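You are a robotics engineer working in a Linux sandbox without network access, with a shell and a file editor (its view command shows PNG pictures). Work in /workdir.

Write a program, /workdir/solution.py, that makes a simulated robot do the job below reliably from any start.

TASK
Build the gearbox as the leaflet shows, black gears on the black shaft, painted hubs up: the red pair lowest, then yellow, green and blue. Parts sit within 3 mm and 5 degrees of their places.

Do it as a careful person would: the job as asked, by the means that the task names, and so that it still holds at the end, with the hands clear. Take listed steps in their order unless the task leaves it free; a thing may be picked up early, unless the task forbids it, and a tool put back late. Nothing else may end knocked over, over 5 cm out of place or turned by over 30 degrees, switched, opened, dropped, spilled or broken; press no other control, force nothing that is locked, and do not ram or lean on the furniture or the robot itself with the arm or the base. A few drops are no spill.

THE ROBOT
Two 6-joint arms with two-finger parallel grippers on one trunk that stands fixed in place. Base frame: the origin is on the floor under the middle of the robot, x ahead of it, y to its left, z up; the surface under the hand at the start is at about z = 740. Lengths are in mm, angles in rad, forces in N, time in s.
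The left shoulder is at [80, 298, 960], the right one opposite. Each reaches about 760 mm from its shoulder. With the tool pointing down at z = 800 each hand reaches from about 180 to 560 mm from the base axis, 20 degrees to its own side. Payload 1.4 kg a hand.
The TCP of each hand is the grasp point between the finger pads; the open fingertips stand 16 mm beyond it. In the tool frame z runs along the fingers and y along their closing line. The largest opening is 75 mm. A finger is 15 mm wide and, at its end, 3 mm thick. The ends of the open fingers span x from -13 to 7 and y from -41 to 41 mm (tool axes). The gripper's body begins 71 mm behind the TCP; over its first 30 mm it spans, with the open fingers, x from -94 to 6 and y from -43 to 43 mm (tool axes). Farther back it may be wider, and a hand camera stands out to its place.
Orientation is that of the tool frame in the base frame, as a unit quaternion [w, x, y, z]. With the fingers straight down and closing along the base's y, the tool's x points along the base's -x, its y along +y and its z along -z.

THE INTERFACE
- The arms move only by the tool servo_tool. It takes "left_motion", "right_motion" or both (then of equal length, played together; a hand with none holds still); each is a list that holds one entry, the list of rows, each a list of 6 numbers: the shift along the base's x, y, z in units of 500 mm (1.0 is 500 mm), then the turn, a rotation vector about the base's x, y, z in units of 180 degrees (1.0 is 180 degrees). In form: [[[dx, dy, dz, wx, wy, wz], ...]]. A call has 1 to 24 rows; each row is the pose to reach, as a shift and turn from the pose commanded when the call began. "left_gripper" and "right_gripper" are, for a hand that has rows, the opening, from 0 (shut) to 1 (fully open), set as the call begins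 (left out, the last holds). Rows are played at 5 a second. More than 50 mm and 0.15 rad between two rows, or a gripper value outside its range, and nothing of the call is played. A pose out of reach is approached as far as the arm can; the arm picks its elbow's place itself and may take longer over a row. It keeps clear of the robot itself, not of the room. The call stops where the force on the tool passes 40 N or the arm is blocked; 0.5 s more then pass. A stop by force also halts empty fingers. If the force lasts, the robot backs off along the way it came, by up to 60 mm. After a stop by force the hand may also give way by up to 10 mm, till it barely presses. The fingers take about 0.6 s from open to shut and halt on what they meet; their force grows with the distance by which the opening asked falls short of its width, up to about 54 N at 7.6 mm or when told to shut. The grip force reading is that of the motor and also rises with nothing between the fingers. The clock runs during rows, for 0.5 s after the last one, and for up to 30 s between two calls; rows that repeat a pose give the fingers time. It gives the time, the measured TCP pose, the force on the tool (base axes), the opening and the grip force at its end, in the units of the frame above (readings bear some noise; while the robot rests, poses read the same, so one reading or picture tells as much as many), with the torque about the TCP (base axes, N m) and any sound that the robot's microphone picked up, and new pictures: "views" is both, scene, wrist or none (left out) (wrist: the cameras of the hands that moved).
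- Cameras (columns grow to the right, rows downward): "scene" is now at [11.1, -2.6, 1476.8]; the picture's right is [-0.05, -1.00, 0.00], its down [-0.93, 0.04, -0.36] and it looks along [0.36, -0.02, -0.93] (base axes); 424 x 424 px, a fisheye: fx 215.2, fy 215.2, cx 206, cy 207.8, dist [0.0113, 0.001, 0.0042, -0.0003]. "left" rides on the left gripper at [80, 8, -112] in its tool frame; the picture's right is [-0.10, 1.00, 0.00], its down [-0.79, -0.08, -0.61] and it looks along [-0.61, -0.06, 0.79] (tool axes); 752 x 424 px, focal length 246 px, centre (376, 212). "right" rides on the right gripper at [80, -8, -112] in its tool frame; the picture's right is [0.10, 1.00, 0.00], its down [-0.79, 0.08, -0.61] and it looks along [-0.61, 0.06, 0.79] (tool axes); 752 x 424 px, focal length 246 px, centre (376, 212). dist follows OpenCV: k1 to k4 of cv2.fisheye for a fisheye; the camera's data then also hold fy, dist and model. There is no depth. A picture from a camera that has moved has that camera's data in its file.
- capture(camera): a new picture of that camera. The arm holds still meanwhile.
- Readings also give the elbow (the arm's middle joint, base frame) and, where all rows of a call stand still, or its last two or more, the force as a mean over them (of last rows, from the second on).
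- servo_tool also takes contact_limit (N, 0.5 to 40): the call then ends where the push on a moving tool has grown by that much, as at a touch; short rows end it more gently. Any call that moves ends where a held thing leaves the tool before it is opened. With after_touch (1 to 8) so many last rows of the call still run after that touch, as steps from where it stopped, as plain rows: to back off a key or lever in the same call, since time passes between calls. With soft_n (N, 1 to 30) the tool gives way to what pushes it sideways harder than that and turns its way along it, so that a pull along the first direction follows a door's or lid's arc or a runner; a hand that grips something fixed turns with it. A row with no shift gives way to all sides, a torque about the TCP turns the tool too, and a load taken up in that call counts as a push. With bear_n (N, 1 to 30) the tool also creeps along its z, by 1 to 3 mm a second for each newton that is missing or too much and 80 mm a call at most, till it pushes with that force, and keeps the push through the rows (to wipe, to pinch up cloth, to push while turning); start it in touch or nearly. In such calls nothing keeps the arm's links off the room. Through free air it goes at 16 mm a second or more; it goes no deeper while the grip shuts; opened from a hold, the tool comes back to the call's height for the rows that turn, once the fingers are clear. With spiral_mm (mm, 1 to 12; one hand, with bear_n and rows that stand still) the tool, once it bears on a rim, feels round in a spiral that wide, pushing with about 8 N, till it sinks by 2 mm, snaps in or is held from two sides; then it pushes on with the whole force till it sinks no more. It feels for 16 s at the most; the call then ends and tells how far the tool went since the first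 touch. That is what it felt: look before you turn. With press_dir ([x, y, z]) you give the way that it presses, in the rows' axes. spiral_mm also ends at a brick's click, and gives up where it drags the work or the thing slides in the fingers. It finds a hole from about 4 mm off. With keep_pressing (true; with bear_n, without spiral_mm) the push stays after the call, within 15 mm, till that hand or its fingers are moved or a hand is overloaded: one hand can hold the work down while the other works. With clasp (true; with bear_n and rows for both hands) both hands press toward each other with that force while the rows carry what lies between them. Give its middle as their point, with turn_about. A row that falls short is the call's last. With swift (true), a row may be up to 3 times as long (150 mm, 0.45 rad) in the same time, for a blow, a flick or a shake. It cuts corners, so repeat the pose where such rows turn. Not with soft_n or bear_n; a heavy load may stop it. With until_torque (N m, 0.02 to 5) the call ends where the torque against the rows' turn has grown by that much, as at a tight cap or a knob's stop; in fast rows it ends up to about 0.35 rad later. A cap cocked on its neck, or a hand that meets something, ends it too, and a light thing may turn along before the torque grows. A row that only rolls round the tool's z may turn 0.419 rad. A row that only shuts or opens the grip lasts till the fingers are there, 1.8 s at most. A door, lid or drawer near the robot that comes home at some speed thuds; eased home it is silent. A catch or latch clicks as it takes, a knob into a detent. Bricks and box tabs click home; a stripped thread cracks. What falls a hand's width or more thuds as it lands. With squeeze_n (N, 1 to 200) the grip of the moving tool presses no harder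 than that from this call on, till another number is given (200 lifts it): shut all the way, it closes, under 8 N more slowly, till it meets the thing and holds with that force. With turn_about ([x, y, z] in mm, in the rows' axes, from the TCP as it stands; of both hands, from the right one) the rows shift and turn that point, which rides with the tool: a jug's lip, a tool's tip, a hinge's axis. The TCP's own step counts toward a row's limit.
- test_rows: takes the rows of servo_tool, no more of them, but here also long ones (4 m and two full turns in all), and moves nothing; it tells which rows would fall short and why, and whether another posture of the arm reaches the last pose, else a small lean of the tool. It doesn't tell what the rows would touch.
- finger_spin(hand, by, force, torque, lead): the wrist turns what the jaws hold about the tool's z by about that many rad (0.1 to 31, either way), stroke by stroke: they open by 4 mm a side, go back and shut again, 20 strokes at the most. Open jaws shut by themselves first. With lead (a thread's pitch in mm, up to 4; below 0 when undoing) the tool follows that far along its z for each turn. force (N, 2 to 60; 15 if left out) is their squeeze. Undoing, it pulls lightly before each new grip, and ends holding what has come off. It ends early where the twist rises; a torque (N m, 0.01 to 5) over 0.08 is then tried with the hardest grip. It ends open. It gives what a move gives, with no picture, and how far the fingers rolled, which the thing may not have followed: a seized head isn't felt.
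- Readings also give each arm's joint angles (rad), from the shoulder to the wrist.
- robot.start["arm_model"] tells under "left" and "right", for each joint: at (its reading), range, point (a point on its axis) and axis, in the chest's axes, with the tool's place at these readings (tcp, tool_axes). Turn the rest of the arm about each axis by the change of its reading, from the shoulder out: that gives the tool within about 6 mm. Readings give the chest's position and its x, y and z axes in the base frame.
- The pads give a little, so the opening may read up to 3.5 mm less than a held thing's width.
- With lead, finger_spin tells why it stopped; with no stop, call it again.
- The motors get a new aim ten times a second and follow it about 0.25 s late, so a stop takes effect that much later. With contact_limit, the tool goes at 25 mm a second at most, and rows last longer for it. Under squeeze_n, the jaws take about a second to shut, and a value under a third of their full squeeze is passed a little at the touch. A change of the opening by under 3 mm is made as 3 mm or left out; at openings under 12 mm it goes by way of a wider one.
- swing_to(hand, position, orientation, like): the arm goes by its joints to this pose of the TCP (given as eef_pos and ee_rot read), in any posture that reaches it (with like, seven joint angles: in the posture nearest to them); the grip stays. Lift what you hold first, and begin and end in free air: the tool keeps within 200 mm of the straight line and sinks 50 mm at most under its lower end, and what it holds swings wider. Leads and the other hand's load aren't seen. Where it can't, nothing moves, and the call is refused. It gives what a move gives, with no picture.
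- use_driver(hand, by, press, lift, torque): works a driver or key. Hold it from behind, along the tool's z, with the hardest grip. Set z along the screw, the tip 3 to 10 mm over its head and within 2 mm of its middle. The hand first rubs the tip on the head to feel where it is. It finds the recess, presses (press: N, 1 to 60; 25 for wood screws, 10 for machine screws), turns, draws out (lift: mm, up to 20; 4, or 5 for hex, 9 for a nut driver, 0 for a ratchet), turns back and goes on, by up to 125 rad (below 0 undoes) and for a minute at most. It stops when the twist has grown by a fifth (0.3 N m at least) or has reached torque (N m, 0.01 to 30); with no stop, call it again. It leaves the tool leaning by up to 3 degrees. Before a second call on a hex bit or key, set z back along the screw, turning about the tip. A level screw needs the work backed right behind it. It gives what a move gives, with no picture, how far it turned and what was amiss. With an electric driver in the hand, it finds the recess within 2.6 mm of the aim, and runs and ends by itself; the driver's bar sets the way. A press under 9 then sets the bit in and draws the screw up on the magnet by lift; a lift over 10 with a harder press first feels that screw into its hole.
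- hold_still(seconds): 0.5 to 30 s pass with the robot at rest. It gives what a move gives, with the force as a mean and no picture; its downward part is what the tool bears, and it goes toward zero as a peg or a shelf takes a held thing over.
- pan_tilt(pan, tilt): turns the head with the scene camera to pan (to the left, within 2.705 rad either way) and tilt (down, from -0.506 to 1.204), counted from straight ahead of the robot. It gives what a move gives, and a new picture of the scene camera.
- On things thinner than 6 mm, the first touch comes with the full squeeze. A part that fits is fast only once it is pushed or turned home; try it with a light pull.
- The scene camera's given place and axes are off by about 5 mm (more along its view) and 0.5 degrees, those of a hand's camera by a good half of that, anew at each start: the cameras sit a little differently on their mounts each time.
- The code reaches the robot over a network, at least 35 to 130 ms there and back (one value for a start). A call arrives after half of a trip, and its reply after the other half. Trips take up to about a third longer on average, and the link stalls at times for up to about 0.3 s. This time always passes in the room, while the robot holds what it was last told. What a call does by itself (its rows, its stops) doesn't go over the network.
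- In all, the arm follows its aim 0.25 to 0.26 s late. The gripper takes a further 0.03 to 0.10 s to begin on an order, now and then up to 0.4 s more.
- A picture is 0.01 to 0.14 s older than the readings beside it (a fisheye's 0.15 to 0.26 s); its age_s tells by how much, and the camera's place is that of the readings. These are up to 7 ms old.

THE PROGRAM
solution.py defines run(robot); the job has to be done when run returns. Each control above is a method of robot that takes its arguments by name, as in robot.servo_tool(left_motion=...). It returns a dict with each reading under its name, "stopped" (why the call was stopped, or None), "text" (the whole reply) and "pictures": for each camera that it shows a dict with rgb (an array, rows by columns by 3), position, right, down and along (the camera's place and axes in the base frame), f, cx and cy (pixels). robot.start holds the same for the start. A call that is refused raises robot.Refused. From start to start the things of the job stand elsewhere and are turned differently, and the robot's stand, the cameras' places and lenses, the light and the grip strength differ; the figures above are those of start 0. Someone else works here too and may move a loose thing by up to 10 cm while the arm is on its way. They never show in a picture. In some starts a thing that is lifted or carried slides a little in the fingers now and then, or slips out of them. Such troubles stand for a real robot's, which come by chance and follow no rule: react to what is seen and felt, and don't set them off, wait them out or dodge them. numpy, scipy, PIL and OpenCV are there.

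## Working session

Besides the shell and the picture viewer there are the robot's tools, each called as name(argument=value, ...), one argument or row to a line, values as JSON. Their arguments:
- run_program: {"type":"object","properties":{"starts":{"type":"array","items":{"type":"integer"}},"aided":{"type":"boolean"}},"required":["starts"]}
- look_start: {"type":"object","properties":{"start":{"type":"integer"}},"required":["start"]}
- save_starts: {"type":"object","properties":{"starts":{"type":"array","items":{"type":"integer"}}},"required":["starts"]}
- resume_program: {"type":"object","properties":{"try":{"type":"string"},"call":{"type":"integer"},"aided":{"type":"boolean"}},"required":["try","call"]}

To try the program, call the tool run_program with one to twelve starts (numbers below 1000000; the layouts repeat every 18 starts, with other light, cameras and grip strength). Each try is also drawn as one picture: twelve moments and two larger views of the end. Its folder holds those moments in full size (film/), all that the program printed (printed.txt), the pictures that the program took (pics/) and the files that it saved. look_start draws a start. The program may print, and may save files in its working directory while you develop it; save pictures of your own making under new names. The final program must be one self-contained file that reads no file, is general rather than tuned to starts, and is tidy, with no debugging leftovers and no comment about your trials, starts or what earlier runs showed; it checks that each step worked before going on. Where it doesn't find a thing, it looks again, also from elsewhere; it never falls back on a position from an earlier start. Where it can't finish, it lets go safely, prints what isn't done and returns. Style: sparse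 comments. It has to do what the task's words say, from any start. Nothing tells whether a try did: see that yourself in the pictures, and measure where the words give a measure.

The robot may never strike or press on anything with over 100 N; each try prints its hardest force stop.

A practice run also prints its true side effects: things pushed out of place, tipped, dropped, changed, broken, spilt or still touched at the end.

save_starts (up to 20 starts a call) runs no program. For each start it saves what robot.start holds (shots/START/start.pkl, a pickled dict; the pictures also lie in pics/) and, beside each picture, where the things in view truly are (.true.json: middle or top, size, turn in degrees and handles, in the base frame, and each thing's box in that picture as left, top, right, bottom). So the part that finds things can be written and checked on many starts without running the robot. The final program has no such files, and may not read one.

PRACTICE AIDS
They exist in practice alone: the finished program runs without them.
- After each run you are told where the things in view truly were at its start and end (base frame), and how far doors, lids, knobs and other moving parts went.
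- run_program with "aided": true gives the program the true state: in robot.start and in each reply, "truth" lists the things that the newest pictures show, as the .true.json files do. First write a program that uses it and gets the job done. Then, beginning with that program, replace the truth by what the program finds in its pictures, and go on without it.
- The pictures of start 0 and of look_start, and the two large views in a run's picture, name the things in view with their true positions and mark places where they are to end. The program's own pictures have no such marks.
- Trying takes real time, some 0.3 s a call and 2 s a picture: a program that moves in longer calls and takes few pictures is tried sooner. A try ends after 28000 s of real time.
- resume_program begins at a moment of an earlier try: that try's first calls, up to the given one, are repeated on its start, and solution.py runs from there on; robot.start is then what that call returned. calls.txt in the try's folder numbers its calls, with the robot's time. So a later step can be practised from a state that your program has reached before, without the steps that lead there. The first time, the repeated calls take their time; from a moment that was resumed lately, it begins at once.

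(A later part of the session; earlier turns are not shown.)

```bash
cd /workdir && cat dev/plan.py dev/job.py dev/harness.py dev/dbg.py
```

```text
import numpy as np
from kin import *
from vision import *
from parts import *

SAFE_HEIGHT = 128.0


def box_points(low, high, step):
    """Points on the faces of a box."""
    grid = np.stack(np.meshgrid(*[np.linspace(a, b, int((b - a) / step) + 2) for a, b in zip(low, high)]), -1).reshape(-1, 3)
    return grid[np.any((grid == low) | (grid == high), 1)]


def hand_points(opening):
    """Points on the hand in the tool frame."""
    finger = []
    for z in (15.5, 13, 9, 4, -1, -6, -12, -19, -27, -36, -46, -55):
        back, front, thick = (np.interp(-z, -FINGER[:, 0], FINGER[:, k]) for k in (1, 2, 3))
        finger += [[x, opening / 2 + y, z] for x in np.linspace(back, front, int((front - back) / 11) + 2) for y in (0, thick)]
    motor = [[-44 + 30 * np.cos(t), 30 * np.sin(t), z] for t in np.arange(10) * np.pi / 5 for z in (-115, -135, -155, -180, -205)]
    stalk = [[x, y, -115 - 0.15 * x] for x in range(-10, 70, 14) for y in (-12, 12)]
    return np.concatenate([finger, np.multiply(finger, [1, -1, 1]), box_points([-94, -48, -100], [10, 48, -57], 16),
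                           motor, stalk, box_points([72, -24, -138], [100, 24, -106], 14)])


def fixture_posts():
    rim = np.array([[x, s * y] for s in (1, -1) for x, y in RIM[::s]])
    wall = np.concatenate([np.linspace(a, b, int(np.linalg.norm(b - a) / 6) + 1, endpoint=False) for a, b in zip(rim, rim[1:])])
    return np.array([[*foot[:2], r + 0.4, h + 0.4] for foot, _, r, h in fixture_solids()]
                    + [[0, s * SEAT_Y, 23.4, SEAT_TOP] for s in (1, -1)] + [[x, y, 3, RIM_TOP] for x, y in wall])


def gap(side, above):
    return np.where((side > 0) & (above > 0), np.hypot(side, above), np.maximum(side, above))


def ground_gap(x):
    """Distance of points from the table, the board, the housing's base and the leaflet."""
    out = x[..., 2] - TABLE
    for near, far, half, top in ((*BOARD, 0), BASE):
        side = np.maximum(np.maximum(near - x[..., 0], x[..., 0] - far), np.abs(x[..., 1]) - half)
        out = np.minimum(out, gap(side, x[..., 2] - top))
    return np.minimum(out, gap(np.abs(x[..., 1] + 55) - 280, 0.87 * (165 + 0.55 * x[..., 2] - x[..., 0])))


def crowding(hands, opening, posts):
    """A cost for each hand pose: zero with room all round, infinite where the hand would touch."""
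    points = hand_points(opening)
    lever = np.linalg.norm(points * [1, 0, 1] - PAD, axis=1)
    x = carry(hands, points).astype(np.float32)
    ratio = (ground_gap(x) / (1 + 0.08 * lever)).min(1)
    low, high = x.min((0, 1)) - 25, x.max((0, 1)) + 25
    posts = posts[np.all((posts[:, :2] + posts[:, 2:3] > low[:2]) & (posts[:, :2] - posts[:, 2:3] < high[:2]), 1)].astype(np.float32)
    for i in np.flatnonzero(ratio > 0.3):
        near = x[i, :, 2] < posts[:, 3].max(initial=-99) + 20
        if near.any():
            p = x[i, near, None]
            side = np.hypot(p[..., 0] - posts[:, 0], p[..., 1] - posts[:, 1]) - posts[:, 2]
            need = (1 + 0.08 * lever[near])[:, None]
            ratio[i] = min(ratio[i], (gap(side / (need + 3), (p[..., 2] - posts[:, 3]) / need)).min())
    return np.where(ratio > 0.3, 12 * np.maximum(1 - ratio, 0) ** 2, np.inf)


def strain(arm, hands):
    """A cost for each hand pose: small in easy postures, infinite out of reach."""
    q, room = arm.joints(hands), arm.room(hands)
    awkward = 0.25 * (q[..., 4] - np.pi / 2) ** 2 + 0.08 * q[..., 5] ** 2 + 0.6 * (1 + hands[..., 2, 2])
    return np.where(room > 0, awkward + 150 * np.maximum(0.16 - room, 0) ** 2, np.inf)


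def best_hands(arm, at, kind, tools, openings, posts, rise, lifts=(0,)):
    """For each grasp the cheapest hand pose with the part at this pose, spun about its axis and lifted as allowed."""
    hands = (at @ kind.spins)[None] @ tools[:, None]
    base = np.maximum(strain(arm, hands), strain(arm, shifted(hands, UP * rise)))
    best, chosen = np.full(len(tools), np.inf), hands[:, 0].copy()
    for lift in lifts:
        cost = np.where(base + 0.03 * lift < best[:, None], base + 0.03 * lift, np.inf)
        cost[np.isfinite(cost) & (cost > np.sort(cost, 1)[:, min(17, cost.shape[1] - 1), None])] = np.inf
        for opening in np.unique(openings):
            todo = np.isfinite(cost) & (openings == opening)[:, None]
            if todo.any():
                cost[todo] += crowding(shifted(hands[todo], UP * lift), opening, posts)
        better, k = cost.min(1) < best, cost.argmin(1)
        best[better], chosen[better] = cost.min(1)[better], shifted(hands[better, k[better]], UP * lift)
    return best, chosen
import numpy as np
from kin import *
from vision import *
from arm import *
from parts import *
from plan import *

SHAFT_FOOT, BEARING_TOP = 12.0, SEAT_FLOOR + 11
PARKED = np.array([-0.55, 0.1, 1.75, 1.35, 1.57, 0.0])
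# The direction, in the tool frame, of the strip that a hand's camera sees below the fingers.
SIGHT = unit([-0.28, 0, 0.96])


class Step:
    """One part's place: where its foot ends, at what height it engages, and how far it may slide down by itself."""

    def __init__(self, kind, x, y, z, entry, slide=0.0, onto=None):
        self.kind, self.at, self.entry, self.slide, self.onto = kind, pose([x, y, z]), entry, slide, onto
        self.part = None


def leaflet():
    steps = [Step(BEARING, 0, s * SEAT_Y, SEAT_FLOOR, SEAT_TOP, 2.5) for s in (1, -1)]
    shafts = [Step(kind, 0, s * SEAT_Y, SHAFT_FOOT, BEARING_TOP) for kind, s in ((MAIN_SHAFT, 1), (OUTPUT_SHAFT, -1))]
    steps += shafts
    for level, pair in enumerate([*zip(BLACK_GEARS, SILVER_GEARS), (WASHER, WASHER)]):
        z = BEARING_TOP + 13 * level
        for kind, shaft_step in zip(pair, shafts):
            top = SHAFT_FOOT + shaft_step.kind.height
            steps.append(Step(kind, *shaft_step.at[:2, 3], z, top, max(top - z - 16, 6), shaft_step))
    steps.append(Step(DRUM, BOSS_X, 0, BOSS_TOP - 18, BOSS_TOP))
    steps += [Step(DOWEL, 0, s * PILLAR_Y, PILLAR_TOP - 10, PILLAR_TOP, 2) for s in (1, -1)]
    return steps + [Step(PLATE, 0, 0, PILLAR_TOP, SHAFT_FOOT + MAIN_SHAFT.height)]


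class Job:
    def __init__(self, robot):
        self.robot = robot
        self.arms = [Arm(robot, name, robot.start) for name in SIDE]
        self.steps, self.parts, self.views = leaflet(), [], []
        self.held, self.in_hand = None, np.eye(4)

    def solids(self, but=None):
        return fixture_solids() + [s for part in self.parts if part is not but for s in part.solids()]

    def posts(self, but=None):
        return np.concatenate([fixture_posts(), *[part.posts() for part in self.parts if part is not but]])

    def look(self, arm):
        if arm.name not in arm.reply.get('pictures', {}):
            arm.grip(None, 1, views='wrist')
        if self.held:
            self.held.at = arm.hand() @ self.in_hand
        view = arm.make_view(arm.reply['pictures'][arm.name], self.solids())
        self.views.append(view)
        log('view', len(self.views) - 1, arm.name, 'share', view.share, view.surprise[:3], np.degrees(view.surprise[3:]))  # DBG
        return view

    def carried_points(self, arm):
        points = hand_points(arm.width)
        return points if self.held is None else np.r_[points, carry(self.in_hand, self.held.outline())]

    def aloft(self, arm, hand):
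        """The pose above this one at which the hand and its load clear everything."""
        low = carry(hand, self.carried_points(arm))[:, 2].min()
        return arm.within_reach(shifted(hand, UP * max(SAFE_HEIGHT - low, 0)))

    def swing(self, arm, q, **options):
        """Rises clear of everything and goes by the joints to readings q."""
        for other in self.arms:
            if other is not arm and np.abs(other.q - PARKED).max() > 0.1:
                self.park(other)
        self.rise(arm)
        self.sweep(arm, q, **options)

    def rise(self, arm):
        above = self.aloft(arm, arm.hand())
        if above[2, 3] > arm.hand()[2, 3] + 4:
            self.must(arm.line(above, rest=0))

    def sweep(self, arm, q, **options):
        path, points = np.linspace(arm.q, q, 25)[1:], self.carried_points(arm)
        for _ in range(40):
            x = carry(arm.hand(path), points)
            low = (x[..., 2].min(1) < SAFE_HEIGHT - 6) | (ground_gap(x).min(1) < 20)
            if not low[:-1].any():
                break
            path[:-1, 1] -= 0.01 * low[:-1]
        self.must(arm.follow(path, step=36, **options))

    def park(self, arm):
        self.rise(arm)
        self.sweep(arm, PARKED, rest=0)

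    def travel(self, arm, hand, **options):
        above = self.aloft(arm, hand)
        if above[2, 3] < hand[2, 3] + 4:
            return self.swing(arm, arm.joints(above), **options)
        self.swing(arm, arm.joints(above), rest=0)
        self.must(arm.line(hand, **options))

    @staticmethod
    def must(stopped):
        if stopped:
            raise Failed(f'the arm was stopped ({stopped})')

    def viewpoint(self, arm, point, turn=0.0, distance=280.0):
        """A hand pose, clear of everything, from which the camera sees this point."""
        to = carry(arm.board, np.array([point], float))[0] - [60, 300 * arm.side, 0]
        turns = inverse(arm.board)[:3, :3] @ tool_rot(np.arctan2(to[1], to[0]) + turn, np.radians(np.arange(-10, 60, 5)))
        hands = pose(point - turns @ (distance * SIGHT + arm.mount[:3, 3]), turns)
        return self.aloft(arm, hands[np.argmax(np.minimum(arm.room(hands), 0.13))])

    def look_at(self, arm, point, turn=0.0, distance=280.0):
        self.swing(arm, arm.joints(self.viewpoint(arm, point, turn, distance)), views='wrist', opening=FULL_OPENING)
        return self.look(arm)

    def find_board(self):
        self.robot.servo_tool(**{arm.name + '_motion': [[[0, 0, 0, 0, 0, 0]]] for arm in self.arms})
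        for arm in self.arms:
            self.must(arm.follow(np.linspace(arm.q, PARKED, 10)[1:], opening=FULL_OPENING, rest=0))
        for pan in (0.0, 0.3, -0.3):
            board, quality = find_board(self.robot.pan_tilt(pan=pan, tilt=1.0)['pictures']['scene'])
            if quality > 0.5:
                for arm in self.arms:
                    arm.board = board
                return
        raise Failed('the board is not in sight')

    def calibrate(self, arm):
        shots = []
        for turn, distance in ((0.3 * arm.side, 330), (-0.4 * arm.side, 300)):
            self.swing(arm, arm.joints(self.viewpoint(arm, [0, 0, 20], turn, distance)), views='wrist')
            shots.append(arm.reply)
        share = arm.fit_mount([(reply['pictures'][arm.name], reply[arm.name + '_gripper_width']) for reply in shots])
        log('mount', share, arm.mount[:3, 3])  # DBG
        for reply in shots:
            arm.read(reply)
            self.look(arm)

    def survey(self, arm):
        for x, y, turn in ((-140, 120, -0.3), (-140, 350, 0.3), (80, 360, -0.3), (80, 150, 0.35)):
            self.look_at(arm, [x, arm.side * y, 0], arm.side * turn)

    def plan(self, part, step):
        best = (np.inf,)
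        tools, widths = part.kind.grasps()
        posts, lifts = self.posts(part), [h for h in (0, 2, 4, 7, 12, 20, 30, 42) if h <= step.slide]
        for arm in self.arms:
            pick, at_pick = best_hands(arm, part.at, part.kind, tools, np.minimum(widths + 13, FULL_OPENING), posts, 25)
            ok = np.flatnonzero(np.isfinite(pick))
            if len(ok):
                place, _ = best_hands(arm, step.at, part.kind, tools[ok], widths[ok] + 6, posts, step.entry - step.at[2, 3] + 10, lifts)
                cost = pick[ok] + place + 0.02 * np.linalg.norm(tools[ok, :3, 3] + tools[ok, :3, :3] @ PAD - part.kind.middle, axis=1)
                k = cost.argmin()
                log('plan', arm.name, part.kind.name, pick[ok[k]], place[k], 'pitch', np.degrees(np.arctan2(tools[ok[k], 0, 2], -tools[ok[k], 2, 2])))  # DBG
                best = min(best, (cost[k], arm, inverse(part.at) @ at_pick[ok[k]], widths[ok[k]]), key=lambda b: b[0])
        return best

    def pick(self, arm, part, tool, width):
        opening = min(width + 13, FULL_OPENING)
        self.swing(arm, arm.joints(self.aloft(arm, part.at @ tool)), views='wrist', opening=opening)
        sync(self, part)  # DBG
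        for height in (None, 35):
            if height:
                self.must(arm.line(arm.within_reach(shifted(part.at @ tool, UP * height)), views='wrist'))
            sync(self, part)  # DBG
            view, before = self.look(arm), part.centre
            share = fit_part(part, [view], doubt([3, 3, 0.3], [0.3, 0.3, 3 if part.kind is PLATE else 0.01]), self.solids(part))
            log('refit', share, part.centre, part.centre - before)  # DBG
        goal = part.at @ tool
        self.must(arm.line(shifted(goal, UP * 4), step=12))
        log('settled', arm.settle(goal, PAD, 0.8), pose_gap(arm.hand(), goal)[:3])  # DBG
        arm.grip(0, 6)
        log('gripped', arm.width, width, pose_gap(arm.hand(), goal)[:3])  # DBG
        if abs(arm.width - width + 1) > 4:
            raise Failed('the grasp missed')
        self.held, self.in_hand = part, inverse(arm.hand()) @ part.at
        self.in_hand[1, 3] -= (self.in_hand @ np.r_[tool[:3, 3] + tool[:3, :3] @ PAD, 1])[1]
        self.must(arm.line(shifted(arm.hand(), UP * 25), step=8, rest=0))

    def measure_held(self, arm, view):
        part = self.held
        part.at = view.hand @ self.in_hand
        axes = np.kron(np.eye(2), view.hand[:3, :3])
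        share = fit_part(part, [view], axes @ doubt([2, 0.5, 2], [1, 3, 1]) @ axes.T, held=True)
        new = inverse(view.hand) @ part.at
        log('in hand', share, pose_gap(new, self.in_hand)[:3], np.degrees(pose_gap(new, self.in_hand)[3:]))  # DBG
        self.in_hand = new
        return share

    def fit(self, arm, step):
        part, posts = self.held, self.posts(self.held)
        lifts, rise = [h for h in (0, 2, 4, 7, 12, 20, 30, 42) if h <= step.slide], step.entry - step.at[2, 3]
        cost, hands = best_hands(arm, step.at, part.kind, inverse(self.in_hand)[None], np.array([arm.width + 7]), posts, rise + 10, lifts)
        if not np.isfinite(cost[0]):
            raise Failed('no way to place')
        end = hands[0] @ self.in_hand
        log('place', cost, end[:3, 3], np.degrees(arm.joints(hands[0])))  # DBG
        entry = shifted(end, UP * (step.entry - end[2, 3]))
        self.travel(arm, arm.within_reach(shifted(entry, UP * 22) @ inverse(self.in_hand)), views='wrist')
        view = self.look(arm)
        self.measure_held(arm, view)
        if step.onto:
            shaft_part = step.onto.part
            share = fit_part(shaft_part, [view], doubt([1, 1, 0.3], [1.5, 1.5, 0.01]), self.solids(shaft_part))
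            top = carry(shaft_part.at, UP[None] * shaft_part.kind.height)[0]
            log('shaft top', share, top)  # DBG
            entry[:2, 3] = top[:2]
        tool = inverse(self.in_hand)
        self.must(arm.line(shifted(entry, UP * 6) @ tool, step=10))
        miss = arm.settle(shifted(entry, UP * 2) @ tool, self.in_hand[:3, 3], 0.5)
        log('above', miss, (arm.hand() @ self.in_hand)[:3, 3])  # DBG
        first = shifted(entry, -UP * min(5, entry[2, 3] - end[2, 3] + 1))
        stopped = arm.line(first @ tool, step=2, free=False)
        log('entered', stopped, (arm.hand() @ self.in_hand)[:3, 3], arm.reply[arm.name + '_force'])  # DBG
        if (arm.hand() @ self.in_hand)[2, 3] > entry[2, 3] - 2.5:
            arm.grip(None, 3, bear_n=10, spiral_mm=4, press_dir=[0, 0, -1])
            log('spiral', (arm.hand() @ self.in_hand)[:3, 3], arm.reply[arm.name + '_force'], arm.reply['text'].split('head pan')[1][20:], arm.reply['clock'])  # DBG
        stopped = arm.line(shifted(end, -UP * 4) @ tool, step=4, free=False, contact_limit=14)
        log('down', stopped, (arm.hand() @ self.in_hand)[:3, 3], arm.reply[arm.name + '_force'])  # DBG
        arm.grip(arm.width + 8, 4)
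        self.held = None
        part.at, part.fitted, step.part = step.at.copy(), True, part
        self.must(arm.line(arm.within_reach(shifted(arm.hand(), UP * 45)), step=12, views='wrist'))
        view = self.look(arm)
        share = fit_part(part, [view], doubt([1, 1, 3], [2, 2, 1]), self.solids(part))
        log('placed', share, part.at[:3, 3], np.degrees(part.at[:2, 2]))  # DBG

    def build(self):
        for step in self.steps:
            if step.part:
                continue
            loose = [part for part in self.parts if part.kind is step.kind and not part.fitted]
            part = min(loose, key=lambda p: np.linalg.norm(p.centre - step.at[:3, 3] * 5))
            log('=====', step.kind.name, part.centre)  # DBG
            _, arm, tool, width = self.plan(part, step)
            self.pick(arm, part, tool, width)
            self.fit(arm, step)
            checkpoint(self)  # DBG
"""Development only: logging, recording, checkpoints, truth."""
import builtins,pickle,numpy as np,copy
np.set_printoptions(suppress=True,precision=2,linewidth=200)
STATE={'calls':0,'truth':{},'log':[],'clock':0}
def log(*a):
    print(f"[{STATE['calls']}]",*[f'{x:.2f}' if isinstance(x,(float,np.floating)) else x for x in a])
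class Recorder:
    def __init__(s,robot): s._r=robot; s.start=robot.start; s.Refused=robot.Refused; s.note(s.start,'start',{})
    def note(s,r,name,kw):
        STATE['log'].append((name,kw,r)); STATE['last']=r
    def __getattr__(s,name):
        def call(**kw):
            r=getattr(s._r,name)(**kw); STATE['calls']+=1; s.note(r,name,kw)
            if r.get('stopped'): log('STOPPED',r['stopped'])
            return r
        return call
def checkpoint(job):
    d=dict(arms=[{k:v for k,v in a.__dict__.items() if k not in('robot',)} for a in job.arms],calls=STATE['calls'],origin=STATE.get('origin'),
           parts=[(p.kind.name,{k:v for k,v in p.__dict__.items() if k!='kind'}) for p in job.parts],
           steps=[job.parts.index(s.part) if s.part in job.parts else None for s in job.steps])
    pickle.dump(d,open(f"cp_{STATE['calls']}.pkl",'wb')); log('checkpoint')
def restore(job,f):
    import parts as P
    d=pickle.load(open(f,'rb')); STATE['calls']=d['calls']; STATE['origin']=d.get('origin')
    for a,x in zip(job.arms,d['arms']): a.__dict__.update(x)
    K={s.kind.name:s.kind for s in job.steps}
    job.parts=[]
    for n,x in d['parts']:
        p=P.Part(K[n],None); p.__dict__.update(x); job.parts.append(p)
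    for s,i in zip(job.steps,d['steps']): s.part=None if i is None else job.parts[i]
def dump(job):
    pickle.dump(STATE['log'],open('log.pkl','wb'))
    V=[]
    for v in job.views:
        v=copy.copy(v); v.img=v.img.astype(np.uint8); v.__dict__.pop('maps',None); V.append(v)
    pickle.dump(V,open('views.pkl','wb'))
builtins.log=log; builtins.checkpoint=checkpoint
NAMES={'main shaft':'black shaft','output shaft':'silver shaft'}
for a,b,c in zip(('smallest','small','large','largest'),('largest','large','small','smallest'),('red','yellow','green','blue')):
    NAMES[a+' black gear']=f'black gear with the {c} hub'; NAMES[b+' silver gear']=f'silver gear with the {c} hub'
def truth_parts(job):
    import parts as P, kin
    T={}
    for _,_,r in STATE['log']:
        for t in r.get('truth') or []: T[(t['name'],tuple(np.round(np.array(t['centre'])/15)))]=t
    o=np.array([t['centre'] for t in T.values() if t['name']=='main shaft'][0])-[105,150,50]
    K={s.kind.name:s.kind for s in job.steps}; out=[]; STATE['origin']=o
    for t in T.values():
        k=K.get(NAMES.get(t['name'],t['name']))
        if k is None: continue
        c=np.array(t['centre'])-o; c[2]=t['foot_top_z'][0]-754
        at=kin.pose(c) if k is not P.PLATE else kin.pose(c-[0,21,0],kin.about(kin.UP,np.pi/2))
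        out.append(P.Part(k,at))
    return out

def sync(job,part):
    import kin
    T=[t for t in STATE['last'].get('truth') or [] if NAMES.get(t['name'],t['name'])==part.kind.name]
    if T and part.kind.name!='end plate':
        c=min((np.array(t['centre'])-STATE['origin'] for t in T),key=lambda c:np.linalg.norm(c-part.centre))
        if 4<np.linalg.norm(c-part.centre)<120: log('MOVED',c); part.at=kin.shifted(part.at,(c-part.centre)*[1,1,0])
builtins.sync=sync
import cv2,numpy as np
def overlay(view,e,ok=None,sc=2,gam=.75):
    im=(255*(np.clip(view.img,0,255)/255)**gam).astype(np.uint8); im[view.blind>0]=im[view.blind>0]*.7+[0,0,40]
    im=cv2.resize(im,None,fx=sc,fy=sc,interpolation=cv2.INTER_CUBIC)
    if len(e):
        f,uv,n=view.match(e,1.5);p=view.project(e[:,0]);good=f&(np.linalg.norm(uv-p,axis=1)<.7)
        for k,u in enumerate(p):
            if ok is None or ok[k]: cv2.circle(im,tuple(np.rint((u+.5)*sc-.5).astype(int).tolist()),1 if sc>2 else 0,(0,255,0) if good[k] else (255,0,255),-1)
    return np.ascontiguousarray(im[::-1,::-1])
def save(f,im): cv2.imwrite(f,im[...,::-1])
```

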